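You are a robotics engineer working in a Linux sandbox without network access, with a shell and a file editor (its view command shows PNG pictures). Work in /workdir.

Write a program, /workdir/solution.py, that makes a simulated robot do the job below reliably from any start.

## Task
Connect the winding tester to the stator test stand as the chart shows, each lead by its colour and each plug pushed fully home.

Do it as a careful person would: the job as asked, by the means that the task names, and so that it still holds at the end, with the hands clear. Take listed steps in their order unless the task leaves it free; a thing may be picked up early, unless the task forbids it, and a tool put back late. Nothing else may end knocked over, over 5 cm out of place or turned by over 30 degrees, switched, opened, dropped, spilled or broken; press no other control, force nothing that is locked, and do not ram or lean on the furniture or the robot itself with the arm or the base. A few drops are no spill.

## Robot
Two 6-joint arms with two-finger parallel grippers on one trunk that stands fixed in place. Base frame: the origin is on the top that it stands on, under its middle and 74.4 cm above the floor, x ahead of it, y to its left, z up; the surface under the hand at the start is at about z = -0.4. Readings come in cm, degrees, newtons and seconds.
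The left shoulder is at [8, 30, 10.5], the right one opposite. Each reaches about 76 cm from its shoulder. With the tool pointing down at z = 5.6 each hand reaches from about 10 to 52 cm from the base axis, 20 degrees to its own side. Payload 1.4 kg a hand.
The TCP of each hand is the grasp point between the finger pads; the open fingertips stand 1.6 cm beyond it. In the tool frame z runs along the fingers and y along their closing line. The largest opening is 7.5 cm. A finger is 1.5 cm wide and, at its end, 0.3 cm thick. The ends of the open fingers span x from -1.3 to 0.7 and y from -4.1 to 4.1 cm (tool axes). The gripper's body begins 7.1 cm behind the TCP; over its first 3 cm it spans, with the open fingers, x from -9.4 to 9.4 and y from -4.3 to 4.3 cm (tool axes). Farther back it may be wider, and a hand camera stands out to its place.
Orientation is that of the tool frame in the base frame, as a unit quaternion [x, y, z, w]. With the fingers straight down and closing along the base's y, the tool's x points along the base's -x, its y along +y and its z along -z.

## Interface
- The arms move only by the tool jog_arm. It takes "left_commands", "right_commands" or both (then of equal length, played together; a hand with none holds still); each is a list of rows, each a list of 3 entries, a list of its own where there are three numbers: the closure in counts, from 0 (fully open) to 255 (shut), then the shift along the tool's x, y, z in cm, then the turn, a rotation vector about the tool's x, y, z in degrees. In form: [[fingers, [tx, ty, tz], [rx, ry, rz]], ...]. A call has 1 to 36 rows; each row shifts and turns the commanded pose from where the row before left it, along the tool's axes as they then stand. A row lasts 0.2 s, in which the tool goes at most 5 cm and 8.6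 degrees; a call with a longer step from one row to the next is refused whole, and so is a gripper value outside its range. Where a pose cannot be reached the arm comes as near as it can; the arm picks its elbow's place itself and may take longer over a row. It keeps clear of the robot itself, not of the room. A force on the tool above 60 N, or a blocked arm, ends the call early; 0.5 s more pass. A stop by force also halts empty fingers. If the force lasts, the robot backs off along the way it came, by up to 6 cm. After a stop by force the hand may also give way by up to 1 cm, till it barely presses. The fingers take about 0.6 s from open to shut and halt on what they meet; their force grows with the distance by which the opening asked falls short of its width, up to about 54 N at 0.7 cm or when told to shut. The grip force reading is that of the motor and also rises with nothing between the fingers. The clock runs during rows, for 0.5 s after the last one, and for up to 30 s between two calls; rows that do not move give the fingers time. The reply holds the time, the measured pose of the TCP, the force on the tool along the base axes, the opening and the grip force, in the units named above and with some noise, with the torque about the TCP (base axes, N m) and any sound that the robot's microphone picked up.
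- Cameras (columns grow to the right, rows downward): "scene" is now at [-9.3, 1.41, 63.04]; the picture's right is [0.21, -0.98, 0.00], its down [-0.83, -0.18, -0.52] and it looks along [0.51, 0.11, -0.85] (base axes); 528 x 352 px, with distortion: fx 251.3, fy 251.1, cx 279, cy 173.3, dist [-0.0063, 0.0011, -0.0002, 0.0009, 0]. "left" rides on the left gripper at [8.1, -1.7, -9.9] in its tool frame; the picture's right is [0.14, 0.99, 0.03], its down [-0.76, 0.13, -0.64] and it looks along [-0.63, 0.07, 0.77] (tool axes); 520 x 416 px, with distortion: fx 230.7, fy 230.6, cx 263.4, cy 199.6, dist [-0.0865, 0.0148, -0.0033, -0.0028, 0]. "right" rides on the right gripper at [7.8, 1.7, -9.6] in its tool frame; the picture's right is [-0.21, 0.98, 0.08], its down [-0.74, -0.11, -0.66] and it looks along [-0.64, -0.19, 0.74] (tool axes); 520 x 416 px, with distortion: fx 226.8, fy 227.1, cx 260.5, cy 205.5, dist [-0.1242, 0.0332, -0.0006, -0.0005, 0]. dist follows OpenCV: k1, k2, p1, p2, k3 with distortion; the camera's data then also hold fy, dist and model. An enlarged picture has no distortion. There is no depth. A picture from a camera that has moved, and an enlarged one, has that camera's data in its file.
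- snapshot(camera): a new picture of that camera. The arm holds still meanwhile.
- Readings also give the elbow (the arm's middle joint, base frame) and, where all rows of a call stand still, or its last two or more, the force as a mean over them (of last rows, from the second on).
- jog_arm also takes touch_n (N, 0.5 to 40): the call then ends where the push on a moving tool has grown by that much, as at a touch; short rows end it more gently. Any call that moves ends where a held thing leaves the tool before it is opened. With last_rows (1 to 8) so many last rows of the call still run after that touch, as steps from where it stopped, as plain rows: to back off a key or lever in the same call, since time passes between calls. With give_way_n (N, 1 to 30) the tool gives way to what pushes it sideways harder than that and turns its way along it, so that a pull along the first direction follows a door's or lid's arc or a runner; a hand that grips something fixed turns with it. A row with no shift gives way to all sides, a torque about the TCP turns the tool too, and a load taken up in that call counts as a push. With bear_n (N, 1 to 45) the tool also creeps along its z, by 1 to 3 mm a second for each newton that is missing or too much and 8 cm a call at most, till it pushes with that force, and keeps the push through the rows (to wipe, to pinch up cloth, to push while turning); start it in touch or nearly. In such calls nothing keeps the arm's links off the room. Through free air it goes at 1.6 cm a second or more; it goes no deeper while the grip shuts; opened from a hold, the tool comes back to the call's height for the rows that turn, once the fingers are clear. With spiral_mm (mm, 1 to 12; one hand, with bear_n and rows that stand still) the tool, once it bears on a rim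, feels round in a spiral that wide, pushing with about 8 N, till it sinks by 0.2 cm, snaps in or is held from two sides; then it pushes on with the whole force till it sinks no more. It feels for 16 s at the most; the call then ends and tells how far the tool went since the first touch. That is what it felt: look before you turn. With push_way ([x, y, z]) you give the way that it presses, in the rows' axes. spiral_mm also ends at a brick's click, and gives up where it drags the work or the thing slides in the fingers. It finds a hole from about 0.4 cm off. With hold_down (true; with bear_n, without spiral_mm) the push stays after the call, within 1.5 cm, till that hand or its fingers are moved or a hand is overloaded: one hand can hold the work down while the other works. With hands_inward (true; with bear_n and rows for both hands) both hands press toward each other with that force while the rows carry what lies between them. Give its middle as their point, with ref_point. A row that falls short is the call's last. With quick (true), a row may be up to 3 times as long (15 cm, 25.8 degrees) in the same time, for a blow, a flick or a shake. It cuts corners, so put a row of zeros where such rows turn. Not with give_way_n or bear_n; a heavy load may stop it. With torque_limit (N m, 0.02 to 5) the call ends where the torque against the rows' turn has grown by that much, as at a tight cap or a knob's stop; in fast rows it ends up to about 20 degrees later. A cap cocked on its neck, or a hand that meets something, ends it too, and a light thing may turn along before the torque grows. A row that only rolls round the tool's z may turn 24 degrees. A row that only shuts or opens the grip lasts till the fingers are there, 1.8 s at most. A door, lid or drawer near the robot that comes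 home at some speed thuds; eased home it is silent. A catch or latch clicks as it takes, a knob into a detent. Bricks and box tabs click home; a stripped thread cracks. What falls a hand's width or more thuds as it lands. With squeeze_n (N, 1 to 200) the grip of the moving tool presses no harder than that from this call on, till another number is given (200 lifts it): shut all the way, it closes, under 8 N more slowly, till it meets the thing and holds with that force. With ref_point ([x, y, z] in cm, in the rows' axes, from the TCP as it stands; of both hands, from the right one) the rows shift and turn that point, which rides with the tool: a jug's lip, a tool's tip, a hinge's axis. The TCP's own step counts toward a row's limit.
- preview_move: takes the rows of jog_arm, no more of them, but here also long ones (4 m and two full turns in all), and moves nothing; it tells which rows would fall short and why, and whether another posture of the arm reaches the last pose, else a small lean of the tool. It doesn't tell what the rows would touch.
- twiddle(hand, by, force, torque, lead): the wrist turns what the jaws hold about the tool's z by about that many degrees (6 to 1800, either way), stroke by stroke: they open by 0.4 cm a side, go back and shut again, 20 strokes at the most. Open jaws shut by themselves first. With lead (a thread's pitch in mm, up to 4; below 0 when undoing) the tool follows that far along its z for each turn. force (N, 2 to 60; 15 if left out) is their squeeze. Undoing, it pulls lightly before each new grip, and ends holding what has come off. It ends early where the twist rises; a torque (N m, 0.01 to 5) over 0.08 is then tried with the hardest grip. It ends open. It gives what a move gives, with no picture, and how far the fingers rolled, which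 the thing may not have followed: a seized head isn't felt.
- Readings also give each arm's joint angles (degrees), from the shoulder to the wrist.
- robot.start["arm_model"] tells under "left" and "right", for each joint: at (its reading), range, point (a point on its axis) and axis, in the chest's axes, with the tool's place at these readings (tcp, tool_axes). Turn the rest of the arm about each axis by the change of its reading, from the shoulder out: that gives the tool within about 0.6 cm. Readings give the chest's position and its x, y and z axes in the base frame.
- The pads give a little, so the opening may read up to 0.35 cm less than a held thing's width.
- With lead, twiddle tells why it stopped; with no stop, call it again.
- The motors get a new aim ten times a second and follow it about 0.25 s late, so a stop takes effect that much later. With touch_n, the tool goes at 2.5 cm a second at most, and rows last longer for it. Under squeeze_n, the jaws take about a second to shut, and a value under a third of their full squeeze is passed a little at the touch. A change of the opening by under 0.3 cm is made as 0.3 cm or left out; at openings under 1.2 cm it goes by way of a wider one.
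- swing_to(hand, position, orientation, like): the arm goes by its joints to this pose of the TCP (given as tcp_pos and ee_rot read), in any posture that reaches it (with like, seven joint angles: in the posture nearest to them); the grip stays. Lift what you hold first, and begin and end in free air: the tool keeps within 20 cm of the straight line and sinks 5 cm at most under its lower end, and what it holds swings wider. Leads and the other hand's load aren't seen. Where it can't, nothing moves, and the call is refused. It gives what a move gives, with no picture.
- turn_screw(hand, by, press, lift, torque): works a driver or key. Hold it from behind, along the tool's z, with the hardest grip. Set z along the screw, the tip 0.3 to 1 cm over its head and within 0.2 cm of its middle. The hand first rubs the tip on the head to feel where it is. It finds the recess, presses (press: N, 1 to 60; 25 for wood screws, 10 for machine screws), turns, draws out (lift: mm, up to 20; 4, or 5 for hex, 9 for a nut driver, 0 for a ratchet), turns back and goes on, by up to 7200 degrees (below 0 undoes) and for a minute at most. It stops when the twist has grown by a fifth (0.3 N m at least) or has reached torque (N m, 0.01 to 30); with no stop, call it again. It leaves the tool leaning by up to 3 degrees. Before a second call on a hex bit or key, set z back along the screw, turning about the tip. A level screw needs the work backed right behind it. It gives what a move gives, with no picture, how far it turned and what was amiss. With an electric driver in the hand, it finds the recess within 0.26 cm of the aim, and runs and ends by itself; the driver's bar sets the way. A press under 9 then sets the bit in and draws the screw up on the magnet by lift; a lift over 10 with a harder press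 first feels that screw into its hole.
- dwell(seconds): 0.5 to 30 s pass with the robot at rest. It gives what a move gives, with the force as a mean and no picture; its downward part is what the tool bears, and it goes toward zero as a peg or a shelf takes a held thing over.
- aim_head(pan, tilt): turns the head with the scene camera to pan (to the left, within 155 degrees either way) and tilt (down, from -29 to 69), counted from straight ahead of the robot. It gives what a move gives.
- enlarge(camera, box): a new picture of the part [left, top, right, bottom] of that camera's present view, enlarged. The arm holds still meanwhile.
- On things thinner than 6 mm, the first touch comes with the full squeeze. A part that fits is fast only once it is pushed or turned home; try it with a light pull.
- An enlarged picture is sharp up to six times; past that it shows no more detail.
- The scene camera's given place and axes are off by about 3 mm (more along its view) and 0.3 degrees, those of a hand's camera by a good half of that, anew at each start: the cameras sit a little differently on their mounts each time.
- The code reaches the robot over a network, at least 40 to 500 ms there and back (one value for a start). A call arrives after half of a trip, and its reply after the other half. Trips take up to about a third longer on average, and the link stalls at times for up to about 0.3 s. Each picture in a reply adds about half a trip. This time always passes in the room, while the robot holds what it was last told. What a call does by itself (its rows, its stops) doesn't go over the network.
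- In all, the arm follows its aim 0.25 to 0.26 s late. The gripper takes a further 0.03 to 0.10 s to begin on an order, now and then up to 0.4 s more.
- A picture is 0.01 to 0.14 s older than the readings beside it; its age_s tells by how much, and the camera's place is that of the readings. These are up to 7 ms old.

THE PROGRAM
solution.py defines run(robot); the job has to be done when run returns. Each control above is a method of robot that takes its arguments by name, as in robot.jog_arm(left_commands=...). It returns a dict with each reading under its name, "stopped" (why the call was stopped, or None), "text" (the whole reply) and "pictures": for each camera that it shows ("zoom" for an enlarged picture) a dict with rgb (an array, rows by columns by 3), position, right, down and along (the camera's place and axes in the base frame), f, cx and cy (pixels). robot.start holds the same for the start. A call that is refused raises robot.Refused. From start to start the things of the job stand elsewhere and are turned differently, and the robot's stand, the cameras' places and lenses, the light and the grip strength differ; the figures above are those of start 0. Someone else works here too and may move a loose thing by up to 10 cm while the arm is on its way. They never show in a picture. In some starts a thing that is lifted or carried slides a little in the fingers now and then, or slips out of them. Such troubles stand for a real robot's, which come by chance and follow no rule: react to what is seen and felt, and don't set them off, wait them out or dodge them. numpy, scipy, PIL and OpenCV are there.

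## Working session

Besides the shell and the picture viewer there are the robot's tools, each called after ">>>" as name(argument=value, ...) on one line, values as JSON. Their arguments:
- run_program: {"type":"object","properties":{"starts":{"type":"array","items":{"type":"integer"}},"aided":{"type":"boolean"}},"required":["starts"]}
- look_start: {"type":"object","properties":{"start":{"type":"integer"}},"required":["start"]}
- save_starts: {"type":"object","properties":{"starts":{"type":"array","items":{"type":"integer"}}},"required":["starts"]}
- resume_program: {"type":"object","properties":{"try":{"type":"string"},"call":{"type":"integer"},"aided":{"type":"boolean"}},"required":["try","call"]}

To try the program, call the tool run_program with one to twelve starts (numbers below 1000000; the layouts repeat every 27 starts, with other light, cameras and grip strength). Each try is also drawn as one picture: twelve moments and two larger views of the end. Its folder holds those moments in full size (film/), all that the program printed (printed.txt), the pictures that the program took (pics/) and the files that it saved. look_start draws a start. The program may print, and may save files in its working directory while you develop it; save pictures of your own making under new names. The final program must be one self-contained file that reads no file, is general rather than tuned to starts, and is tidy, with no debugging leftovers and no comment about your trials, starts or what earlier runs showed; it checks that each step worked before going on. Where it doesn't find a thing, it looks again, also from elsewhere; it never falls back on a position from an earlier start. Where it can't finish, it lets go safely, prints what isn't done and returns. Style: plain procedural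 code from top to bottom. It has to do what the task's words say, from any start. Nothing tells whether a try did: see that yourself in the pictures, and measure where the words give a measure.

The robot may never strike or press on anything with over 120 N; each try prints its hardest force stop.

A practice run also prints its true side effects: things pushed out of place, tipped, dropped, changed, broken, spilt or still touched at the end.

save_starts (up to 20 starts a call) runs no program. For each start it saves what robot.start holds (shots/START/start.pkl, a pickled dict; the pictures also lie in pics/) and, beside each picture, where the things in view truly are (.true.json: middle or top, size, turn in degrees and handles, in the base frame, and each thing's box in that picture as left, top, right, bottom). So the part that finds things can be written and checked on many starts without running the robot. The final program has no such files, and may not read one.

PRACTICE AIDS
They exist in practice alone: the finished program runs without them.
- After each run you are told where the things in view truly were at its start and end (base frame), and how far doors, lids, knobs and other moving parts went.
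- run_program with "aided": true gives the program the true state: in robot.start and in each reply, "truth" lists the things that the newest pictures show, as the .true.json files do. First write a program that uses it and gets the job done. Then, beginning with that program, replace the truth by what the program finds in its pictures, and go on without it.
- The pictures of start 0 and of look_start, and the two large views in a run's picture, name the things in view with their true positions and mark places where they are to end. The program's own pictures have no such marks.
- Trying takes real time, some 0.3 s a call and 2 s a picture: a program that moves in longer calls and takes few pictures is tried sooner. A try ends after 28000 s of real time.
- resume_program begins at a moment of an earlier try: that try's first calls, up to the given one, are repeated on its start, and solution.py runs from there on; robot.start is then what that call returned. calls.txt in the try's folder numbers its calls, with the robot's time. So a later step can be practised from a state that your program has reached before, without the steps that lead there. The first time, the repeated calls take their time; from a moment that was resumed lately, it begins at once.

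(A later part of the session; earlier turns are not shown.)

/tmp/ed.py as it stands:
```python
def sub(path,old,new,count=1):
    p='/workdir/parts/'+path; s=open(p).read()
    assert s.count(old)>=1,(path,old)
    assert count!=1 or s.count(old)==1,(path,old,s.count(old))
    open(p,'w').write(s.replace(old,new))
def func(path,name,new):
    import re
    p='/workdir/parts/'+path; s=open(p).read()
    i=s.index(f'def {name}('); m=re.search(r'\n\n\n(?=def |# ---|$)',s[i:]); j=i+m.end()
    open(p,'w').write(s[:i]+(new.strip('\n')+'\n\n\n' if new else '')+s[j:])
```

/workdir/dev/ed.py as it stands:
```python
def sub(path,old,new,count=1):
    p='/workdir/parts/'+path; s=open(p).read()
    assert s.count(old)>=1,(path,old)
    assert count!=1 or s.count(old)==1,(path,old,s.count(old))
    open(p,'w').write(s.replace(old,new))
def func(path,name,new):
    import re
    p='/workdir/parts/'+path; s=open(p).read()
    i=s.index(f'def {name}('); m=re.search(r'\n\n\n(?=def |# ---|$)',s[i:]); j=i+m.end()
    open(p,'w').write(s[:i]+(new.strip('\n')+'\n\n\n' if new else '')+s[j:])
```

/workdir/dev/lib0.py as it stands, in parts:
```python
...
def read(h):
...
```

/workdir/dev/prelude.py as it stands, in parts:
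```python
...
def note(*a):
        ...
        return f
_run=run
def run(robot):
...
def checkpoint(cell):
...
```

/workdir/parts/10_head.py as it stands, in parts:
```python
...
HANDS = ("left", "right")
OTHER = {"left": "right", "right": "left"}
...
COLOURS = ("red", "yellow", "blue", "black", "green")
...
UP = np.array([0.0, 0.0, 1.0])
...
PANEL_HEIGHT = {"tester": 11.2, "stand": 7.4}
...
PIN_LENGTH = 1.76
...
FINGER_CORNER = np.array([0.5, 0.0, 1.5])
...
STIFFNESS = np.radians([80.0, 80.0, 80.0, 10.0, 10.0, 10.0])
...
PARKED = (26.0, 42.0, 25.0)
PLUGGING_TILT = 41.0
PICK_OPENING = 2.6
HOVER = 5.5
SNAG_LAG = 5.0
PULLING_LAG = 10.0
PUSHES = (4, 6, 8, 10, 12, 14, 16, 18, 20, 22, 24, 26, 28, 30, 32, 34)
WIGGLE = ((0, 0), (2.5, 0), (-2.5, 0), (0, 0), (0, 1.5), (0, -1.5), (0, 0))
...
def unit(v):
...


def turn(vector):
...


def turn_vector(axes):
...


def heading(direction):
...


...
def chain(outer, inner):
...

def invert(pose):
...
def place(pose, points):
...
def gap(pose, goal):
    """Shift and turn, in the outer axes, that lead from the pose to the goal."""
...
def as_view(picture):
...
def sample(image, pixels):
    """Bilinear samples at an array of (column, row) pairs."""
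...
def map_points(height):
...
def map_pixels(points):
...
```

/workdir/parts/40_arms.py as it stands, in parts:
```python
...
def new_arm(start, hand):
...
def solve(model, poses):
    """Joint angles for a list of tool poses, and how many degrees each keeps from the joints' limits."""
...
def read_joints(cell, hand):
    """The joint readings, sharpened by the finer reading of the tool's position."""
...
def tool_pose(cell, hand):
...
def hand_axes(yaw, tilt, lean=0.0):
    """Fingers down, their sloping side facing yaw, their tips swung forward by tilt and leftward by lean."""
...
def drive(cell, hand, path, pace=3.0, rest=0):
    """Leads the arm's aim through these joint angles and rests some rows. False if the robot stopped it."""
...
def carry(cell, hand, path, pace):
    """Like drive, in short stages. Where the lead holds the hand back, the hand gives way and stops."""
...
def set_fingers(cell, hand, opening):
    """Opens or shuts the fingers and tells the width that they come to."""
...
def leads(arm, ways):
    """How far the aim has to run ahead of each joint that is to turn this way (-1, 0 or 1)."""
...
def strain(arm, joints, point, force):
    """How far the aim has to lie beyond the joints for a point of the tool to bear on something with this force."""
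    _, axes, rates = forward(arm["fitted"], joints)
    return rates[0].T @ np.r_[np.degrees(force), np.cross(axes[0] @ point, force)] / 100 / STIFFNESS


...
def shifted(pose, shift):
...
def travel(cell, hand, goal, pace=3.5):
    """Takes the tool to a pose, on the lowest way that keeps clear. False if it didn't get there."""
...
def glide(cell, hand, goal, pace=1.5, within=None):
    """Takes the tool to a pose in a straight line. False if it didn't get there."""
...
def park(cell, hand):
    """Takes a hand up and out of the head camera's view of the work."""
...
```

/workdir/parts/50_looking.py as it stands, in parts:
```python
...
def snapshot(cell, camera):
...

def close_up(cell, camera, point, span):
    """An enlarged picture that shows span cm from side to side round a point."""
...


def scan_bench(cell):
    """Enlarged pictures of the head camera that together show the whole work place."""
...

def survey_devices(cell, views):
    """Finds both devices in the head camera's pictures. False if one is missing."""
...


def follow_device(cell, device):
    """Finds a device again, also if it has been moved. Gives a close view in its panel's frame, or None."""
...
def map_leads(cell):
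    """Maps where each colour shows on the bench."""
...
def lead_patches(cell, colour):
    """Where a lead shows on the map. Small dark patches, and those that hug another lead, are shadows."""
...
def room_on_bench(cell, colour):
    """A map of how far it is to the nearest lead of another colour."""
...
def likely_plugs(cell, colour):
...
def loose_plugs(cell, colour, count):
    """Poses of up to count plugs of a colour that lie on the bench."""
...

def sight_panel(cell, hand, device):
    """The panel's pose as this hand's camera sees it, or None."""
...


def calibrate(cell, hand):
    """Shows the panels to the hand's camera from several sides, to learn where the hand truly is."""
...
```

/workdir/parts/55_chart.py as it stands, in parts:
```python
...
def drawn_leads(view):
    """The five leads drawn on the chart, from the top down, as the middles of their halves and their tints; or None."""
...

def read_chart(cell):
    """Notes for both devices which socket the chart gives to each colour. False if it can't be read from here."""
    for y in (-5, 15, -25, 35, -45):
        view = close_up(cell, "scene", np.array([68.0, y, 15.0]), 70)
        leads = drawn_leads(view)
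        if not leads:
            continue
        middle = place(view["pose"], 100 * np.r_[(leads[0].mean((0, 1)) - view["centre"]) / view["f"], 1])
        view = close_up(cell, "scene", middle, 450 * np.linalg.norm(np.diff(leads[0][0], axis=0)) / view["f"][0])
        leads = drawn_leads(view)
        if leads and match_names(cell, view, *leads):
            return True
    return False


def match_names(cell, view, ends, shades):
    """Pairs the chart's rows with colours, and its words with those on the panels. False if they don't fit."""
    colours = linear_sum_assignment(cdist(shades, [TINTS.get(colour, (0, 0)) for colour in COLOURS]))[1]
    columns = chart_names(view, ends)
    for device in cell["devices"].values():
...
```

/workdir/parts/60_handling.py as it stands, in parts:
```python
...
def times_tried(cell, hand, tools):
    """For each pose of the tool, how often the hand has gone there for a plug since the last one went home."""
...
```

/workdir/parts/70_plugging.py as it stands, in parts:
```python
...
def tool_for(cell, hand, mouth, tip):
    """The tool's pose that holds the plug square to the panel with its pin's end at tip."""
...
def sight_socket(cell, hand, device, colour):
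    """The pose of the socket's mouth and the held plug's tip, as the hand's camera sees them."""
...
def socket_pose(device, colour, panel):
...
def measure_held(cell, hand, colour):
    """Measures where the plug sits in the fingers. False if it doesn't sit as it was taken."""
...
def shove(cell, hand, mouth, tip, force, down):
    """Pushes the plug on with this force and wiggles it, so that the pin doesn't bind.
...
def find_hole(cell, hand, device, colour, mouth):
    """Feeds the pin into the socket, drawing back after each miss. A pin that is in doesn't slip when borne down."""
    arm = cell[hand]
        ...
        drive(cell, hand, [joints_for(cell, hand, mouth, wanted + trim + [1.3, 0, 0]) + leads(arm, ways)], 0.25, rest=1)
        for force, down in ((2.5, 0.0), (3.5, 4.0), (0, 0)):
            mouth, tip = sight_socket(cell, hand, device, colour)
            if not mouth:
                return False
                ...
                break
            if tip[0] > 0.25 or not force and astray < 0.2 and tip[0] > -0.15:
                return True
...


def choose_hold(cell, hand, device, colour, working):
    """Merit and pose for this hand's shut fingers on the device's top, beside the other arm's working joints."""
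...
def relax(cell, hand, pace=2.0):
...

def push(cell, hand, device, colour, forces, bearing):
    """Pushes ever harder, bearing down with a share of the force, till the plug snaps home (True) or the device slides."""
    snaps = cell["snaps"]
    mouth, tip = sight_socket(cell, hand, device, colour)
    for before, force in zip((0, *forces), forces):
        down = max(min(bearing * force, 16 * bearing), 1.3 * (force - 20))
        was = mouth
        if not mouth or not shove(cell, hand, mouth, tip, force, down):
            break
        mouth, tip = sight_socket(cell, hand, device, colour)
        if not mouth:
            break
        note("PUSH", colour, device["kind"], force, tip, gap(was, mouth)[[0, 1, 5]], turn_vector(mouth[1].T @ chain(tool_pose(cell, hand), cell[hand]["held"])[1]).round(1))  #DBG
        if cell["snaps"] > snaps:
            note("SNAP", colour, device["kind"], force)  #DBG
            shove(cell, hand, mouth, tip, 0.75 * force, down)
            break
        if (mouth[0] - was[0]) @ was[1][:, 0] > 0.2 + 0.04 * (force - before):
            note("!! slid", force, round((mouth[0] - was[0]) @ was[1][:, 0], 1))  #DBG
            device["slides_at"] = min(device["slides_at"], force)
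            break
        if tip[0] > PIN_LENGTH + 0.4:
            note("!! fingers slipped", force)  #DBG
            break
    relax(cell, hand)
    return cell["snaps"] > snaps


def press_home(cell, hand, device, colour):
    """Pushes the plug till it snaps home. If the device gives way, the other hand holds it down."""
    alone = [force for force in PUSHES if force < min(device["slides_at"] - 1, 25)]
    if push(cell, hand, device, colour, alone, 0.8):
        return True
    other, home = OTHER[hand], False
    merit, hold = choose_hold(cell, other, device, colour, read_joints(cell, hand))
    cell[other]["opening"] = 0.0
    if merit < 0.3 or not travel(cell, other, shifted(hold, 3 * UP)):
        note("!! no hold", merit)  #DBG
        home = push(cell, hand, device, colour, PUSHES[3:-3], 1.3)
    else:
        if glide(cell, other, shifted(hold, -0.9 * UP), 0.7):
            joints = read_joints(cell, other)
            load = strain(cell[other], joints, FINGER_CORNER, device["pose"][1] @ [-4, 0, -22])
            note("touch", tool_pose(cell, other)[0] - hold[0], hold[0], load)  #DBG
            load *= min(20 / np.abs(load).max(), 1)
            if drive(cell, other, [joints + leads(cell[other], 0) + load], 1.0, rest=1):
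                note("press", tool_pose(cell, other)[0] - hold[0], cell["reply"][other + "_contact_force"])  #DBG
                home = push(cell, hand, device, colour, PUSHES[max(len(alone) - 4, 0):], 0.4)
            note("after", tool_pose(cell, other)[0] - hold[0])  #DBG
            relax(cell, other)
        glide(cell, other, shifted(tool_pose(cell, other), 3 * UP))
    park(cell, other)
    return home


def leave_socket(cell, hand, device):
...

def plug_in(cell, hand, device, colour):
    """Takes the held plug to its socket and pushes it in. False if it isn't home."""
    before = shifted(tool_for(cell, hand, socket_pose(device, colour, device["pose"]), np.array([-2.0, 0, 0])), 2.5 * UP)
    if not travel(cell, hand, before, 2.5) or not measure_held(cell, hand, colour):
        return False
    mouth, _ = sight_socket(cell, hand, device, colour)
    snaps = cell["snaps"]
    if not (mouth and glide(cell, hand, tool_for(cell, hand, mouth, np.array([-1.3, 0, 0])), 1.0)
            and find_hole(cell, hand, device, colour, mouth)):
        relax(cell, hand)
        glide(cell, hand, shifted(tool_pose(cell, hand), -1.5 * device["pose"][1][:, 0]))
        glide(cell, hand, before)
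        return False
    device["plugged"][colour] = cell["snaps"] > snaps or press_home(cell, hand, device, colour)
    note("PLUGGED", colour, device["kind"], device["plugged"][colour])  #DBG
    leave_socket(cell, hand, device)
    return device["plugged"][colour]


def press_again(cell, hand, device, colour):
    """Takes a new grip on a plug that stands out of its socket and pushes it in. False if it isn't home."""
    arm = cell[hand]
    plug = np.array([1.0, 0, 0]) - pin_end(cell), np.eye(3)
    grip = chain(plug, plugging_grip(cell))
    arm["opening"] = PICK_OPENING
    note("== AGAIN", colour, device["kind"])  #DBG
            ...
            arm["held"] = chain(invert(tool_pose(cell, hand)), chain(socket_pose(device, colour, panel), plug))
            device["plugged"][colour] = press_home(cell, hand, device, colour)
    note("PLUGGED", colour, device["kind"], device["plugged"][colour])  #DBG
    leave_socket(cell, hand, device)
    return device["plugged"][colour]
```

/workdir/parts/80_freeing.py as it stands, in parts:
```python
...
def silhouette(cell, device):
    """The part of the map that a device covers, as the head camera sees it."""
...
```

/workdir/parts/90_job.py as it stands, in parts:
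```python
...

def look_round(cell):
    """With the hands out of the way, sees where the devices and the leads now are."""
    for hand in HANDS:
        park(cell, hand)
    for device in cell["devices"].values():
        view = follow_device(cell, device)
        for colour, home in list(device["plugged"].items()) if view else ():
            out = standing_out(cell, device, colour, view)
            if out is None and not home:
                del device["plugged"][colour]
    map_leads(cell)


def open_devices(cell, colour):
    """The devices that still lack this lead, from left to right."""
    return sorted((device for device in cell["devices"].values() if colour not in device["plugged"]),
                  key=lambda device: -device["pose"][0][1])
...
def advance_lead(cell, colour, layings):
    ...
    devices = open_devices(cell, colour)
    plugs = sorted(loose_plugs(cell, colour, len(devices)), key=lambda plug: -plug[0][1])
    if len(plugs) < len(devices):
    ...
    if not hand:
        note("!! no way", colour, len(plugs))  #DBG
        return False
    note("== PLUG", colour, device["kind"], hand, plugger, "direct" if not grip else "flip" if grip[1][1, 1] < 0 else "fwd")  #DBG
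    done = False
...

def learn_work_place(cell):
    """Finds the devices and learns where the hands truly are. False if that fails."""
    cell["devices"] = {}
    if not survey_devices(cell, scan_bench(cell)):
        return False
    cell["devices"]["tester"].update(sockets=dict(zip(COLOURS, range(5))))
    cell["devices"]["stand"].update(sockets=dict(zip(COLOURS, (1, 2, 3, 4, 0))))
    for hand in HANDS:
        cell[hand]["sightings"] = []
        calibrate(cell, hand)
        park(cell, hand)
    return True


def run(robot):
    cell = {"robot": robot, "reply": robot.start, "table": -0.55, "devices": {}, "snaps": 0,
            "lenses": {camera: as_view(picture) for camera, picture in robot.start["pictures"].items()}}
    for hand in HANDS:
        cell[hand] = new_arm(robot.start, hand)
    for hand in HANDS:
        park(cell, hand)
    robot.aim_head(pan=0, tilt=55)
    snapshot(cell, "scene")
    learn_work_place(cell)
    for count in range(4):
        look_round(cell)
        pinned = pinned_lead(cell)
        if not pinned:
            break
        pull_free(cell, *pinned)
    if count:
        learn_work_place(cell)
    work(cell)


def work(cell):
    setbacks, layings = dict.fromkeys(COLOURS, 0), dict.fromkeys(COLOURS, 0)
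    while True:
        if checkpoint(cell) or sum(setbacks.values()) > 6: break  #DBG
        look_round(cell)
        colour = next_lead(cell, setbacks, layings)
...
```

View /workdir/view/m1.png

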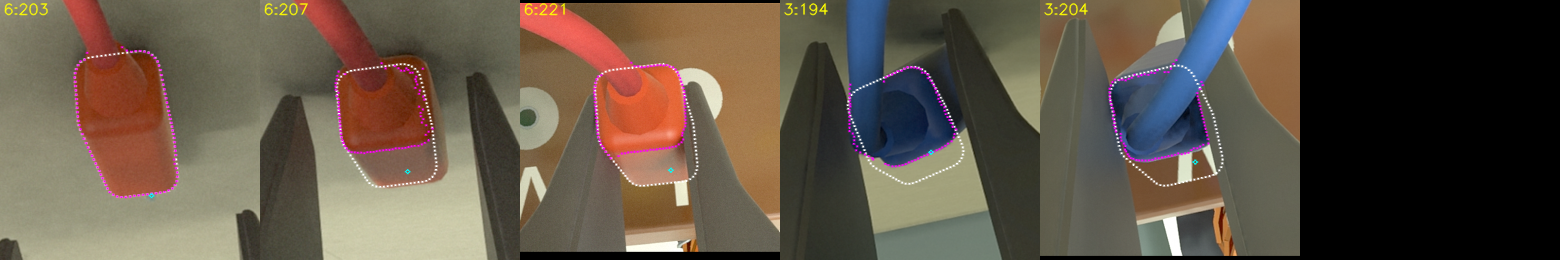

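```bash
cd /workdir && python3 - <<'E'
exec(open('/workdir/dev/ed.py').read())
sub('40_arms.py','''    return rates[0].T @ np.r_[np.degrees(force), np.cross(axes[0] @ point, force)] / 100 / STIFFNESS
''','''    beyond = rates[0].T @ np.r_[np.degrees(force), np.cross(axes[0] @ point, force)] / 100 / STIFFNESS
    return beyond / max(np.abs(beyond).max() / MOST_STRAIN, 1)
''')
sub('10_head.py','SNAG_LAG =','MOST_STRAIN = 20.0\nSNAG_LAG =')
sub('10_head.py','MAP_X =','HEAD_POSES = ((0, 55), (0, 46), (15, 62), (-15, 62))\nMAP_X =')
sub('70_plugging.py','''        for force, down in ((2.5, 0.0), (3.5, 4.0), (0, 0)):
            mouth, tip = sight_socket(cell, hand, device, colour)
''','''        for force, down in ((2.5, 0.0), (4.0, 4.0), (0, 0)):
            depth = tip[0]
            mouth, tip = sight_socket(cell, hand, device, colour)
''')
sub('70_plugging.py','''not force and astray < 0.2 and tip[0] > -0.15:''','''not force and astray < 0.2 and tip[0] > np.clip(depth + 0.02, -0.15, 0.1):''')
sub('70_plugging.py','''A pin that is in doesn't slip when borne down."""''','''A pin that is in creeps on, but not down."""''')
func('70_plugging.py','push','''
def push(cell, hand, device, colour, forces, bearing):
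    """Pushes ever harder, bearing down with a share of the force, and tells how that ends.

    The plug snaps "home", or is "stuck", or its pin skids "beside" the hole, or it has "slipped" in the fingers,
    or the device "slides"."""
    snaps, state = cell["snaps"], "slipped"
    mouth, first = sight_socket(cell, hand, device, colour)
    tip = first
    for before, force in zip((0, *forces), forces):
        down = max(min(bearing * force, 16 * bearing), 1.3 * (force - 20))
        was = mouth, tip
        if not mouth or not shove(cell, hand, mouth, tip, force, down):
            break
        mouth, tip = sight_socket(cell, hand, device, colour)
        if not mouth:
            break
        note("PUSH", colour, device["kind"], force, tip, gap(was[0], mouth)[[0, 1, 5]], turn_vector(mouth[1].T @ chain(tool_pose(cell, hand), cell[hand]["held"])[1]).round(1))  #DBG
        if cell["snaps"] > snaps:
            note("SNAP", colour, device["kind"], force)  #DBG
            shove(cell, hand, mouth, tip, 0.75 * force, down)
            break
        if np.linalg.norm((tip - first)[1:]) > 0.3 or tip[0] > PIN_LENGTH + 0.4:
            state = "beside" if was[1][0] < 0.6 else "slipped"
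            note("!!", state, force)  #DBG
            break
        if chain(invert(was[0]), mouth)[0][0] > 0.2 + 0.04 * (force - before):
            note("!! slid", force, round(chain(invert(was[0]), mouth)[0][0], 1))  #DBG
            device["slides_at"], state = min(device["slides_at"], max(force, 8)), "slides"
            break
    else:
        state = "stuck"
    relax(cell, hand)
    return "home" if cell["snaps"] > snaps else state
''')
func('70_plugging.py','press_home','''
def press_home(cell, hand, device, colour):
    """Like push, up to the full force. If the device gives way, the other hand holds it down."""
    alone = [force for force in PUSHES if force < min(device["slides_at"] - 1, 29)]
    state = push(cell, hand, device, colour, alone, 0.8)
    if state not in ("stuck", "slides"):
        return state
    other, forces = OTHER[hand], [force for force in PUSHES if force > min(device["slides_at"] - 7, 13)]
    merit, hold = choose_hold(cell, other, device, colour, read_joints(cell, hand))
    cell[other]["opening"] = 0.0
    if merit < 0.3 or not travel(cell, other, shifted(hold, 3 * UP)):
        note("!! no hold", merit)  #DBG
        state = push(cell, hand, device, colour, forces, 1.3)
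    else:
        if glide(cell, other, shifted(hold, -0.9 * UP), 0.7):
            joints = read_joints(cell, other)
            load = strain(cell[other], joints, FINGER_CORNER, device["pose"][1] @ [-2, 0, -22])
            note("touch", tool_pose(cell, other)[0] - hold[0], hold[0], load)  #DBG
            if drive(cell, other, [joints + leads(cell[other], 0) + load], 1.0, rest=1):
                note("press", tool_pose(cell, other)[0] - hold[0], cell["reply"][other + "_contact_force"])  #DBG
                state = push(cell, hand, device, colour, forces, 0.6)
            note("after", tool_pose(cell, other)[0] - hold[0])  #DBG
            relax(cell, other)
        glide(cell, other, shifted(tool_pose(cell, other), 3 * UP))
    park(cell, other)
    return state
''')
func('70_plugging.py','plug_in','''
def plug_in(cell, hand, device, colour):
    """Takes the held plug to its socket and pushes it in. False if it isn't home."""
    before = shifted(tool_for(cell, hand, socket_pose(device, colour, device["pose"]), np.array([-2.0, 0, 0])), 2.5 * UP)
    if not travel(cell, hand, before, 2.5) or not measure_held(cell, hand, colour):
        note("!! not held")  #DBG
        return False
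    mouth, _ = sight_socket(cell, hand, device, colour)
    snaps, state = cell["snaps"], "beside"
    found = (mouth and glide(cell, hand, tool_for(cell, hand, mouth, np.array([-1.3, 0, 0])), 1.0)
             and find_hole(cell, hand, device, colour, mouth))
    if cell["snaps"] > snaps:
        state = "home"
    elif found:
        state = press_home(cell, hand, device, colour)
    if state == "beside":
        relax(cell, hand)
        glide(cell, hand, shifted(tool_pose(cell, hand), -1.5 * device["pose"][1][:, 0]))
        glide(cell, hand, before)
        return False
    device["plugged"][colour] = state == "home"
    note("PLUGGED", colour, device["kind"], device["plugged"][colour])  #DBG
    leave_socket(cell, hand, device)
    return device["plugged"][colour]
''')
sub('70_plugging.py','''device["plugged"][colour] = press_home(cell, hand, device, colour)
    note("PLUGGED", colour, device["kind"], device["plugged"][colour])  #DBG
    leave_socket(cell, hand, device)
    return device["plugged"][colour]

''','''device["plugged"][colour] = press_home(cell, hand, device, colour) in ("home", "stuck")
    note("PLUGGED", colour, device["kind"], device["plugged"][colour])  #DBG
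    leave_socket(cell, hand, device)
    return device["plugged"][colour]

''')
sub('50_looking.py','''def close_up(''','''def turn_head(cell, pan, tilt):
    cell["robot"].aim_head(pan=pan, tilt=tilt)
    snapshot(cell, "scene")


def close_up(''')
func('50_looking.py','survey_devices','''
def survey_devices(cell):
    """Finds both devices in the head camera's pictures. False if one is missing."""
    found = {}
    for pose in 2 * HEAD_POSES:
        turn_head(cell, *pose)
        for kind, device in find_socket_rows(cell, scan_bench(cell)).items():
            if measure_panel(cell, device, close_up(cell, "scene", device["pose"][0] + UP, 31)):
                found[kind] = device
        if len(found) == len(PANEL_HEIGHT):
            cell.update(devices=found, scale=np.mean([device["scale"] for device in found.values()]))
            return True
    return False
''')
sub('50_looking.py','''def sight_panel(''','''def seek_plugs(cell, colour, count):
    """Like loose_plugs, but turns the head and looks again till a plug shows."""
    plugs = loose_plugs(cell, colour, count)
    if plugs:
        return plugs
    for pose in HEAD_POSES[::-1]:
        note("!! seek", colour)  #DBG
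        turn_head(cell, *pose)
        map_leads(cell)
        plugs = loose_plugs(cell, colour, count)
        if plugs:
            turn_head(cell, *HEAD_POSES[0])
            break
    return plugs


def sight_panel(''')
func('55_chart.py','read_chart','')
open('/workdir/parts/55_chart.py','a').write('''def read_chart(cell):
    """Notes for both devices which socket the chart gives to each colour. False if it can't be read."""
    for (tilt, span), y in itertools.product(((44, 70), (52, 50), (34, 60)), (-5, 15, -25, 35, -45)):
        turn_head(cell, 0, tilt)
        view = close_up(cell, "scene", np.array([68.0, y, 15.0]), span)
        drawn = drawn_leads(view)
        if drawn:
            ends = (drawn[0] - view["centre"]) / view["f"]
            middle = place(view["pose"], 100 * np.r_[ends.mean((0, 1)), 1])
            view = close_up(cell, "scene", middle, 470 * np.linalg.norm(ends[0, 1] - ends[0, 0]))
            drawn = drawn_leads(view)
        if drawn and match_names(cell, view, *drawn):
            turn_head(cell, *HEAD_POSES[0])
            return True
        note("!! chart again")  #DBG
    return False


''')
open('/workdir/parts/80_freeing.py','a').write('''def tug_lead(cell, colour):
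    """Takes a lead by its cable, near a loose end, and draws that end toward the middle of the bench."""
    shown = lead_patches(cell, colour)
    covered = ndimage.binary_opening(shown, np.ones((9, 9)))
    for device in cell["devices"].values():
        covered |= silhouette(cell, device)
    points = map_points(lying_height(cell))[shown & ~ndimage.binary_dilation(covered, iterations=40)][::8]
    poses = [(point, turn([0, 0, heading(np.linalg.svd(points[apart < 1.5] - point)[2][0]) + flip]))
             for point, apart in zip(points[::3], cdist(points[::3], points)) for flip in (0, 180)]
    if not poses:
        return
    points, middle = np.array([pose[0] for pose in poses]), np.array([*BENCH_MIDDLE, lying_height(cell)])
    ends = [pose[0] for _, pose in likely_plugs(cell, colour)[:1]]
    merits = 2 * np.minimum(sample(room_on_bench(cell, colour), map_pixels(points)), 2.0)
    merits += 0.15 * (-cdist(points, ends)[:, 0] if ends else cdist(points, [middle])[:, 0])
    for device in cell["devices"].values():
        if colour in device["plugged"]:
            merits -= np.maximum(20 - cdist(points, [socket_pose(device, colour, device["pose"])[0]])[:, 0], 0)
    tools = [chain(pose, grip_pose(cell, hand_axes(0, 0), 0.0, -0.2)) for pose in poses]
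    merits = [merits - 3 * times_tried(cell, hand, tools) + 10 * (ease(cell, hand, tools) > 0.6) for hand in HANDS]
    side, best = np.unravel_index(np.argmax(merits), np.shape(merits))
    hand, tool = HANDS[side], tools[best]
    note("== TUG", colour, hand, tool[0].round())  #DBG
    cell[hand]["tried"].append(tool)
    cell[hand]["opening"] = PICK_OPENING + 0.6
    if travel(cell, hand, raised(tool, HOVER)) and glide(cell, hand, tool, 0.7, within=0.2):
        if 0.1 < set_fingers(cell, hand, 0.0) < 0.7 and glide(cell, hand, raised(tool, 3.0)):
            way = middle - points[best]
            path, room = solve(cell[hand]["fitted"], [shifted(tool, 3 * UP + step * unit(way)) for step in (3, 6, 9)])
            carry(cell, hand, path[room > 0], 1.5)
            glide(cell, hand, shifted(tool_pose(cell, hand), -2 * UP))
        note("!! tugged", cell["reply"][hand + "_width"])  #DBG
    let_go(cell, hand)


''')
sub('10_head.py','PLUGGING_TILT =','BENCH_MIDDLE = (28.0, 0.0)\nPLUGGING_TILT =')
func('90_job.py','look_round','''
def look_round(cell):
    """With the hands out of the way, sees where the devices and the leads now are and which plugs are still home."""
    for hand in HANDS:
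        park(cell, hand)
    views = [follow_device(cell, device) for device in cell["devices"].values()]
    map_leads(cell)
    for device, view in zip(cell["devices"].values(), views):
        for colour, home in list(device["plugged"].items()) if view else ():
            out, count = standing_out(cell, device, colour, view), len(open_devices(cell, colour))
            if out is not None:
                device["plugged"][colour] = home and out < 0.38
            elif not home or len(loose_plugs(cell, colour, count + 1)) > count:
                del device["plugged"][colour]
            if home and not device["plugged"].get(colour): note("!! CAME OUT", colour, device["kind"], out)  #DBG
''')
sub('90_job.py','sorted(loose_plugs(cell, colour, len(devices))','sorted(seek_plugs(cell, colour, len(devices))')
sub('90_job.py','''        note("!! no way", colour, len(plugs))  #DBG
''','''        note("!! no way", colour, len(plugs))  #DBG
        tug_lead(cell, colour)
''')
p='/workdir/parts/90_job.py'; s=open(p).read()
s=s[:s.index('def learn_work_place')]+'''def learn_work_place(cell):
    """Finds the devices, reads the chart and learns where the hands truly are. Tells what is amiss, or None."""
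    if not survey_devices(cell):
        return "the tester and the test stand were not both found"
    if not read_chart(cell):
        return "the chart could not be read"
    for hand in HANDS:
        cell[hand]["sightings"] = []
        placed = calibrate(cell, hand) or calibrate(cell, hand)
        park(cell, hand)
        if not placed:
            return f"the {hand} hand's camera did not find the panels"
    return None


def free_leads(cell):
    """Draws out any lead that a device stands on. True if there was one, so that the device now stands otherwise."""
    for count in range(4):
        look_round(cell)
        pinned = pinned_lead(cell)
        if not pinned or count == 3:
            return count > 0
        pull_free(cell, *pinned)


def connect_leads(cell):
    """Goes from lead to lead, with a look round after each step, till all are home or none can be helped."""
    setbacks, layings = dict.fromkeys(COLOURS, 0), dict.fromkeys(COLOURS, 0)
    look_round(cell)
    for _ in range(MOST_STEPS):
        colour = next_lead(cell, setbacks, layings)
        if checkpoint(cell) or sum(setbacks.values()) > 8: break  #DBG
        if not colour:
            break
        if not advance_lead(cell, colour, layings):
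            note("SETBACK", colour)  #DBG
            setbacks[colour] += 1
            if setbacks[colour] % 3 == 0 and open_devices(cell, colour):
                look_round(cell)
                tug_lead(cell, colour)
        elif not layings[colour]:
            for hand in HANDS:
                cell[hand]["tried"] = []
        look_round(cell)


def run(robot):
    cell = {"robot": robot, "reply": robot.start, "table": -0.55, "devices": {}, "snaps": 0,
            "lenses": {camera: as_view(picture) for camera, picture in robot.start["pictures"].items()}}
    for hand in HANDS:
        cell[hand] = new_arm(robot.start, hand)
    for hand in HANDS:
        park(cell, hand)
    amiss = learn_work_place(cell) or free_leads(cell) and learn_work_place(cell)
    if amiss:
        print(f"Not done: no lead is connected, because {amiss}.")
        return
    connect_leads(cell)
    for colour in COLOURS:
        for device in unfinished(cell, colour):
            print(f"Not done: the {colour} lead is not home in the {device['kind']}.")
'''
open(p,'w').write(s)
sub('10_head.py','PUSHES =','MOST_STEPS = 45\nPUSHES =')
E
sed -i 's/^_run=run/\n_run=run/' dev/prelude.py; sed -i '1s/^/\n\n/' dev/prelude.py; grep -n "table" parts/*.py | head -20; python3 dev/build.py 'MAXR[0]=0'; python3 -m pyflakes solution.py 2>/dev/null | head
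```

```text
parts/10_head.py:164:def table_map(views, height):
parts/20_panels.py:9:    return np.array([x, y, cell["table"] + SOCKET_HEIGHT * scale]), turn([0, 0, yaw])
parts/20_panels.py:14:    height = cell["table"] + SOCKET_HEIGHT
parts/20_panels.py:15:    image, seen = table_map(views, height)
parts/30_plugs.py:5:    return cell["table"] + PLUG_HALF[2] * cell["scale"]
parts/40_arms.py:317:                    heights.min() - min(cell["table"] + 6, heights[0], heights[-1]))
parts/40_arms.py:336:        settle(cell, hand, path[-1], within, goal[0][2] > cell["table"] + 3)
parts/50_looking.py:34:    return [close_up(cell, "scene", np.array([x, y, cell["table"]]), 52) for x in (43, 19) for y in (32, 0, -32)]
parts/50_looking.py:80:    image, seen = table_map(scan_bench(cell), lying_height(cell))
parts/60_handling.py:228:    if tool_pose(cell, hand)[0][2] < cell["table"] + HOVER:
parts/90_job.py:144:    cell = {"robot": robot, "reply": robot.start, "table": -0.55, "devices": {}, "snaps": 0,
['MAXR[0]=0'] 1946 lines
```

>>> run_program(starts=[1,3,4])

```text
start 1: the program ran to its end; ended at 300 s after 231 calls; force stops 0; side effects: none; picture: runs/024_start1/film.png
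truly, at the start (base frame, cm): red test lead middle [35.3, 7.7, -0.4]; red plug middle [36.5, 33.3, -0.2], turned -39.0 degrees; red plug middle [37.6, -15.7, -0.1], turned -46.0 degrees; yellow test lead middle [25.4, -1.9, -0.6]; yellow plug middle [16.6, 21.2, -0.2], turned -30.0 degrees; yellow plug middle [27.9, -26.3, -0.2], turned -50.0 degrees; blue test lead middle [41.2, -7.3, -0.6]; blue plug middle [36.1, 18.2, -0.2], turned 6.0 degrees; blue plug middle [46.4, -32.9, -0.2], turned 7.0 degrees; black test lead middle [30.2, 6.0, -0.6]; black plug middle [21.3, 30.0, -0.2], turned -139.0 degrees; black plug middle [32.4, -18.8, -0.2], turned 83.0 degrees; green test lead middle [47.8, 3.7, -0.6]; green plug middle [50.2, 29.6, -0.2], turned 81.0 degrees; green plug middle [45.6, -22.3, -0.2], turned 66.0 degrees; winding tester middle [48.3, 10.4, 4.8], turned -83.0 degrees
truly, at the end (base frame, cm): red test lead middle [35.3, 7.7, -0.4]; red plug middle [36.5, 33.4, -0.2], turned -52.0 degrees; red plug middle [37.6, -15.7, -0.1], turned -46.0 degrees; yellow test lead middle [25.4, -1.9, -0.6]; yellow plug middle [16.6, 21.2, -0.2], turned -30.0 degrees; yellow plug middle [27.9, -26.3, -0.2], turned -50.0 degrees; blue test lead middle [41.2, -7.3, -0.6]; blue plug middle [36.1, 18.2, -0.2], turned 34.0 degrees; blue plug middle [46.4, -32.9, -0.2], turned 2.0 degrees; black test lead middle [30.2, 6.0, -0.6]; black plug middle [21.3, 30.0, -0.2], turned -138.0 degrees; black plug middle [32.4, -18.8, -0.2], turned 80.0 degrees; green test lead middle [33.6, 13.7, -0.3]; green plug middle [21.6, 36.1, 0.0], turned -88.0 degrees; green plug middle [45.2, -9.5, -0.2], turned 172.0 degrees; phase separator middle [21.1, 50.3, 4.1], turned -81.0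 degrees
Not done: the red lead is not home in the stand.
Not done: the red lead is not home in the tester.
Not done: the yellow lead is not home in the stand.
Not done: the yellow lead is not home in the tester.
Not done: the blue lead is not home in the stand.
Not done: the blue lead is not home in the tester.
Not done: the black lead is not home in the stand.
Not done: the black lead is not home in the tester.
Not done: the green lead is not home in the stand.
Not done: the green lead is not home in the tester.

start 3: the program ran to its end; ended at 194 s after 214 calls; force stops 0; side effects: green test lead is still touched; picture: runs/024_start3/film.png
truly, at the start (base frame, cm): red test lead middle [22.4, -11.4, 0.2]; red plug middle [30.1, 12.8, 0.6], turned 178.0 degrees; red plug middle [27.6, -33.6, 0.6], turned -178.0 degrees; yellow test lead middle [16.5, -14.5, 0.4]; yellow plug middle [11.5, 10.0, 0.6], turned 25.0 degrees; blue test lead middle [43.9, -17.8, 0.2]; blue plug middle [40.7, 8.2, 0.6], turned 117.0 degrees; blue plug middle [47.2, -43.8, 0.6], turned 76.0 degrees; black test lead middle [19.1, -3.2, 0.2]; black plug middle [20.1, 22.6, 0.6], turned -177.0 degrees; black plug middle [18.2, -28.5, 0.6], turned -142.0 degrees; green test lead middle [35.4, -5.0, 0.2]; green plug middle [39.3, 19.5, 0.6], turned 66.0 degrees; green plug middle [32.6, -30.0, 0.6], turned -43.0 degrees; stator test stand middle [47.5, -24.1, 7.3], turned -89.0 degrees; phase separator middle [27.6, 44.3, 4.5], turned -91.0 degrees
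truly, at the end (base frame, cm): red test lead middle [22.4, -11.4, 0.2]; red plug middle [27.6, -33.6, 0.6], turned -178.0 degrees; yellow test lead middle [16.5, -14.5, 0.4]; yellow plug middle [11.5, 10.0, 0.6], turned 25.0 degrees; yellow plug middle [18.3, -38.0, 0.6], turned -124.0 degrees; blue test lead middle [40.5, -17.3, 0.2]; blue plug middle [34.4, -42.0, 0.7], turned -89.0 degrees; black test lead middle [19.1, -3.2, 0.2]; black plug middle [18.2, -28.5, 0.6], turned -142.0 degrees; green test lead middle [35.0, -5.0, 0.2]; green plug middle [39.3, 19.5, 0.6], turned 63.0 degrees; green plug middle [32.6, -30.6, 0.6], turned 16.0 degrees; stator test stand middle [47.5, -24.1, 7.3], turned -89.0 degrees; winding tester middle [50.1, 3.4, 5.4], turned -89.0 degrees; connection chart middle [66.5, -11.5, 14.2], turned -89.0 degrees
Not done: no lead is connected, because the tester and the test stand were not both found.

start 4: the program ran to its end; ended at 250 s after 164 calls; force stops 0; side effects: none; picture: runs/024_start4/film.png
truly, at the start (base frame, cm): red test lead middle [29.4, -3.9, -0.1]; red plug middle [29.0, 21.0, 0.3], turned -142.0 degrees; red plug middle [33.3, -28.2, 0.3], turned -13.0 degrees; yellow test lead middle [27.1, -16.7, -0.1]; yellow plug middle [23.5, 9.2, 0.3], turned 112.0 degrees; yellow plug middle [30.7, -42.7, 0.3], turned 109.0 degrees; blue test lead middle [41.4, 1.8, -0.1]; blue plug middle [39.3, 27.5, 0.3], turned 57.0 degrees; blue plug middle [44.5, -24.1, 0.3], turned -13.0 degrees; black test lead middle [17.7, -1.1, -0.1]; black plug middle [17.3, 23.4, 0.3], turned 36.0 degrees; black plug middle [27.5, -24.8, 0.3], turned 10.0 degrees; green test lead middle [38.2, 1.7,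 0.0]; green plug middle [43.1, 27.4, 0.3], turned 20.0 degrees; green plug middle [36.2, -24.3, 0.3], turned -175.0 degrees; stator test stand middle [53.1, -20.4, 6.9], turned -86.0 degrees
truly, at the end (base frame, cm): red test lead middle [29.4, -3.8, -0.1]; red plug middle [29.1, 21.1, 0.3], turned -142.0 degrees; red plug middle [33.3, -28.2, 0.3], turned -13.0 degrees; yellow test lead middle [27.1, -16.7, -0.1]; yellow plug middle [23.5, 9.2, 0.3], turned 112.0 degrees; yellow plug middle [30.7, -42.7, 0.3], turned 109.0 degrees; blue test lead middle [39.5, 1.5, -0.1]; blue plug middle [30.3, 25.9, 0.3], turned 143.0 degrees; blue plug middle [44.5, -24.1, 0.3], turned 58.0 degrees; black test lead middle [17.7, -1.1, -0.1]; black plug middle [17.3, 23.4, 0.3], turned 36.0 degrees; black plug middle [27.5, -24.8, 0.3], turned 10.0 degrees; green test lead middle [28.8, 4.8, 0.0]; green plug middle [23.6, 30.1, 0.3], turned -11.0 degrees; green plug middle [35.8, -20.5, 0.3], turned -178.0 degrees; phase separator middle [24.0, 47.8, 4.6], turned -86.0 degrees
Not done: the red lead is not home in the stand.
Not done: the red lead is not home in the tester.
Not done: the yellow lead is not home in the stand.
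Not done: the yellow lead is not home in the tester.
Not done: the blue lead is not home in the stand.
Not done: the blue lead is not home in the tester.
Not done: the black lead is not home in the stand.
Not done: the black lead is not home in the tester.
Not done: the green lead is not home in the stand.
Not done: the green lead is not home in the tester.
```

```bash
cd /workdir && python3 dev/sum.py 024; for s in 1 3 4; do echo "## $s"; grep -E "TIP|\] panel|chart|spot|FREE|preview|SAYS|STOPPED" runs/024_start$s/log.txt | sed -E 's/  +/ /g' | cut -c1-130 | head -42; done
```

```text
## 1 [0/10 s:0.0,0.0,-0 t:2.4,3.4,5] | 55 FREE green left <72:NO PANEL {'cal> <74:NO PANEL {'cal> <76:NO PANEL {'cal> <78:NO PANEL {'cal> <80:NO PANEL {'cal> <82:NO PANEL {'cal> <84:NO PANEL {'cal> <86:NO PANEL {'cal> <88:NO PANEL {'cal> <92:SNAG [-2 -2 3 13 4 -4.]> | 118 FREE green left <134:NO PANEL {'cal> <136:NO PANEL {'cal> <138:NO PANEL {'cal> <140:NO PANEL {'cal> <144:NO PANEL {'cal> <146:NO PANEL {'cal> <148:NO PANEL {'cal> <150:NO PANEL {'cal> <154:NO PANEL {'cal> END 231 298s
## 3 [0/10 t:-0.0,0.0,0 s:0.0,0.0,0] | 55 FREE blue right <104:SNAG [-3 -2 0 1 11 -4.]> <140:follow FAILED > END 214 193s
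## 4 [0/10 s:0.0,0.0,-0 t:2.4,0.6,0] | 55 FREE green left <72:NO PANEL {'cal> <74:NO PANEL {'cal> <76:NO PANEL {'cal> <78:NO PANEL {'cal> <80:NO PANEL {'cal> <82:NO PANEL {'cal> <84:NO PANEL {'cal> <86:NO PANEL {'cal> <88:NO PANEL {'cal> <90:NO PANEL {'cal> END 164 245s
## 1
[15 15s] panel stand [ 49.47 -15.75 9.45 0.94] 0.12 0.15
[16 15s] panel tester [42.53 9.34 7.14 0.94] 0.04 0.30
[20 19s] chart stand [0 1 2 3 4] [1 2 3 4 0] [0.94 0.92 0.99 0.97 0.94] 0.23
[20 19s] chart tester [0 1 2 3 4] [0 1 2 3 4] [0.95 0.97 0.98 0.96 0.97] 0.57
[55 62s] == FREE green left
[66 86s] spot [26. 32. 0.1] 90.00 2.27 1.00
[72 99s] TIP 2.00 [ 0.96 -0.48 0.25] None
[74 101s] TIP 2.00 [ 0.96 -0.02 -0.26] None
[76 104s] TIP 4.00 [ 1.01 -0.03 -0.23] None
[78 106s] TIP 6.00 [ 1.1 -0.05 -0.17] None
[80 108s] TIP 8.00 [ 1.18 -0.09 -0.17] None
[82 111s] TIP 10.00 [ 1.32 -0.03 -0.06] None
[84 113s] TIP 12.00 [ 1.37 0.04 -0.11] None
[86 115s] TIP 14.00 [ 1.42 0.01 -0.11] None
[88 118s] TIP 16.00 [ 5.05 -2.45 1.38] None
[118 148s] == FREE green left
[128 173s] spot [22. 36. 0.1] 90.00 3.85 1.00
[134 185s] TIP 2.00 [-0.03 -0.36 -0.55] None
[136 188s] TIP 4.00 [ 0.01 -0.35 -0.49] None
[138 190s] TIP 6.00 [ 0.09 -0.41 -0.46] None
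[140 192s] TIP 8.00 [ 0.13 -0.43 -0.38] None
[142 195s] TIP 10.00 [ 0.23 -0.42 -0.32] [-0.22 -0.46 0.83 -2.68 5.44 -2.02]
[144 197s] TIP 12.00 [ 0.29 -0.47 -0.29] None
[146 199s] TIP 14.00 [ 0.35 -0.48 -0.44] None
[148 202s] TIP 16.00 [ 0.4 -0.51 -0.43] None
[150 204s] TIP 18.00 [ 0.45 -0.51 -0.42] None
[152 206s] TIP 20.00 [1.65 0.32 1.34] [ 1.05 0.35 0.74 -3.41 5.69 -4.91]
[154 209s] TIP 20.00 [9.54 0.34 9.69] None
[194 251s] panel stand [ 49.48 -15.75 9.44 0.94] 0.11 0.18
[195 251s] panel tester [44.99 12.79 12.16 0.94] 0.08 0.13
[199 255s] chart stand [0 1 2 3 4] [1 2 3 4 0] [0.94 0.92 0.97 0.96 0.96] 0.24
[199 255s] chart tester [0 1 2 3 4] [0 1 2 3 4] [0.98 0.93 0.93 0.96 0.97] 0.57
## 3
[15 14s] panel tester [44.06 3.27 0.6 0.98] 0.06 0.15
[16 14s] panel stand [ 41.65 -24.79 1.2 0.99] 0.07 0.39
[20 18s] chart tester [0 1 2 3 4] [0 1 2 3 4] [0.97 0.96 0.98 0.97 0.97] 0.57
[20 18s] chart stand [0 1 2 3 4] [1 2 3 4 0] [0.93 0.98 0.93 0.94 0.96] 0.22
[55 60s] == FREE blue right
[64 79s] spot [ 24. -42. 0.14] -90.00 3.14 1.00
[70 95s] TIP 2.00 [-0.45 1.13 -2.04] [ 0.14 0.58 0.81 -0.31 0.67 0.41]
[72 97s] TIP 4.00 [-0.42 1.2 -2.72] [ 0.19 0.64 0.94 -0.36 0.67 0.58]
[74 99s] TIP 6.00 [-0.27 1.03 -1.86] [ 0.3 0.71 0.84 -0.33 0.66 0.71]
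[76 101s] TIP 8.00 [-0.19 1.14 -2.31] [ 0.4 0.76 0.85 -0.3 0.58 0.86]
[78 103s] TIP 10.00 [-0.07 1.18 -1.51] [ 0.49 0.85 0.79 -0.18 0.56 1.05]
[80 105s] TIP 12.00 [-0.15 1.99 -4.57] [ 0.55 0.82 1.04 -0.4 0.54 1.11]
[82 107s] TIP 14.00 [ 0.04 1.37 -2.83] [ 0.64 0.96 0.89 -0.2 0.57 1.24]
[84 109s] TIP 16.00 [ 0.04 1.91 -4.67] [ 0.73 0.96 0.98 -0.27 0.54 1.37]
[86 111s] TIP 18.00 [ 0.2 1.55 -2.99] [ 0.8 1.06 0.87 -0.14 0.55 1.46]
[88 112s] TIP 20.00 [ 0.32 1.45 -2.36] [ 0.9 1.12 0.8 -0.16 0.51 1.64]
[90 114s] TIP 22.00 [ 0.39 1.6 -2.59] [ 0.98 1.21 0.83 -0.06 0.48 1.77]
[92 116s] TIP 22 [ 0.37 1.77 -3.31] [ 1. 1.17 0.87 -0.14 0.53 1.72]
[94 118s] TIP 22 [ 0.36 1.78 -3.33] [ 0.99 1.18 0.84 -0.1 0.57 1.71]
[96 119s] TIP 22 [ 0.36 1.78 -3.33] [ 0.99 1.18 0.84 -0.09 0.49 1.71]
[155 168s] panel tester [44.09 3.25 0.48 0.98] 1.09 3.78
[164 171s] panel tester [43.99 3.28 0.56 0.98] 0.19 0.54
[189 182s] panel tester [44.07 3.27 0.58 0.99] 0.11 3.46
[198 186s] panel tester [43.98 3.27 0.65 0.98] 0.30 0.57
## 4
[15 16s] panel stand [ 47.27 -21.23 4.03 1. ] 0.08 0.18
[16 16s] panel tester [43.46 7.23 13.24 1.01] 0.07 0.19
[20 22s] chart stand [0 1 2 3 4] [1 2 3 4 0] [0.98 0.97 0.98 0.92 0.92] 0.24
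[20 22s] chart tester [0 1 2 3 4] [0 1 2 3 4] [0.99 0.96 0.98 0.98 0.96] 0.58
[55 72s] == FREE green left
[66 100s] spot [24. 30. 0.15] 90.00 1.62 1.00
[72 113s] TIP 2.00 [ 0.17 -0.11 -0.04] None
[74 116s] TIP 4.00 [ 0.24 -0.17 -0.2 ] None
[76 119s] TIP 6.00 [ 0.3 -0.2 -0.15] None
[78 122s] TIP 8.00 [ 0.38 -0.25 -0.16] None
[80 125s] TIP 10.00 [ 0.45 -0.31 -0.16] None
[82 127s] TIP 12.00 [ 0.63 -0.33 -0.05] None
[84 130s] TIP 14.00 [ 0.72 -0.38 -0.26] None
[86 133s] TIP 16.00 [ 0.74 -0.32 -0.22] None
[88 136s] TIP 18.00 [ 0.8 -0.37 -0.35] None
[90 139s] TIP 20.00 [ 0.85 -0.44 -0.35] None
[92 142s] TIP 22.00 [ 3.83 -0.33 2.32] [ 3.23 -0.1 0.03 0.62 -2.64 -1.42]
[127 189s] panel stand [ 47.26 -21.23 4.02 1. ] 0.07 0.19
[128 189s] panel tester [45.85 7.84 13.28 1. ] 0.06 0.11
[132 196s] chart stand [0 1 2 3 4] [1 2 3 4 0] [0.97 0.97 0.95 0.93 0.92] 0.24
[132 196s] chart tester [0 1 2 3 4] [0 1 2 3 4] [0.97 0.93 0.97 0.91 0.96] 0.58
```

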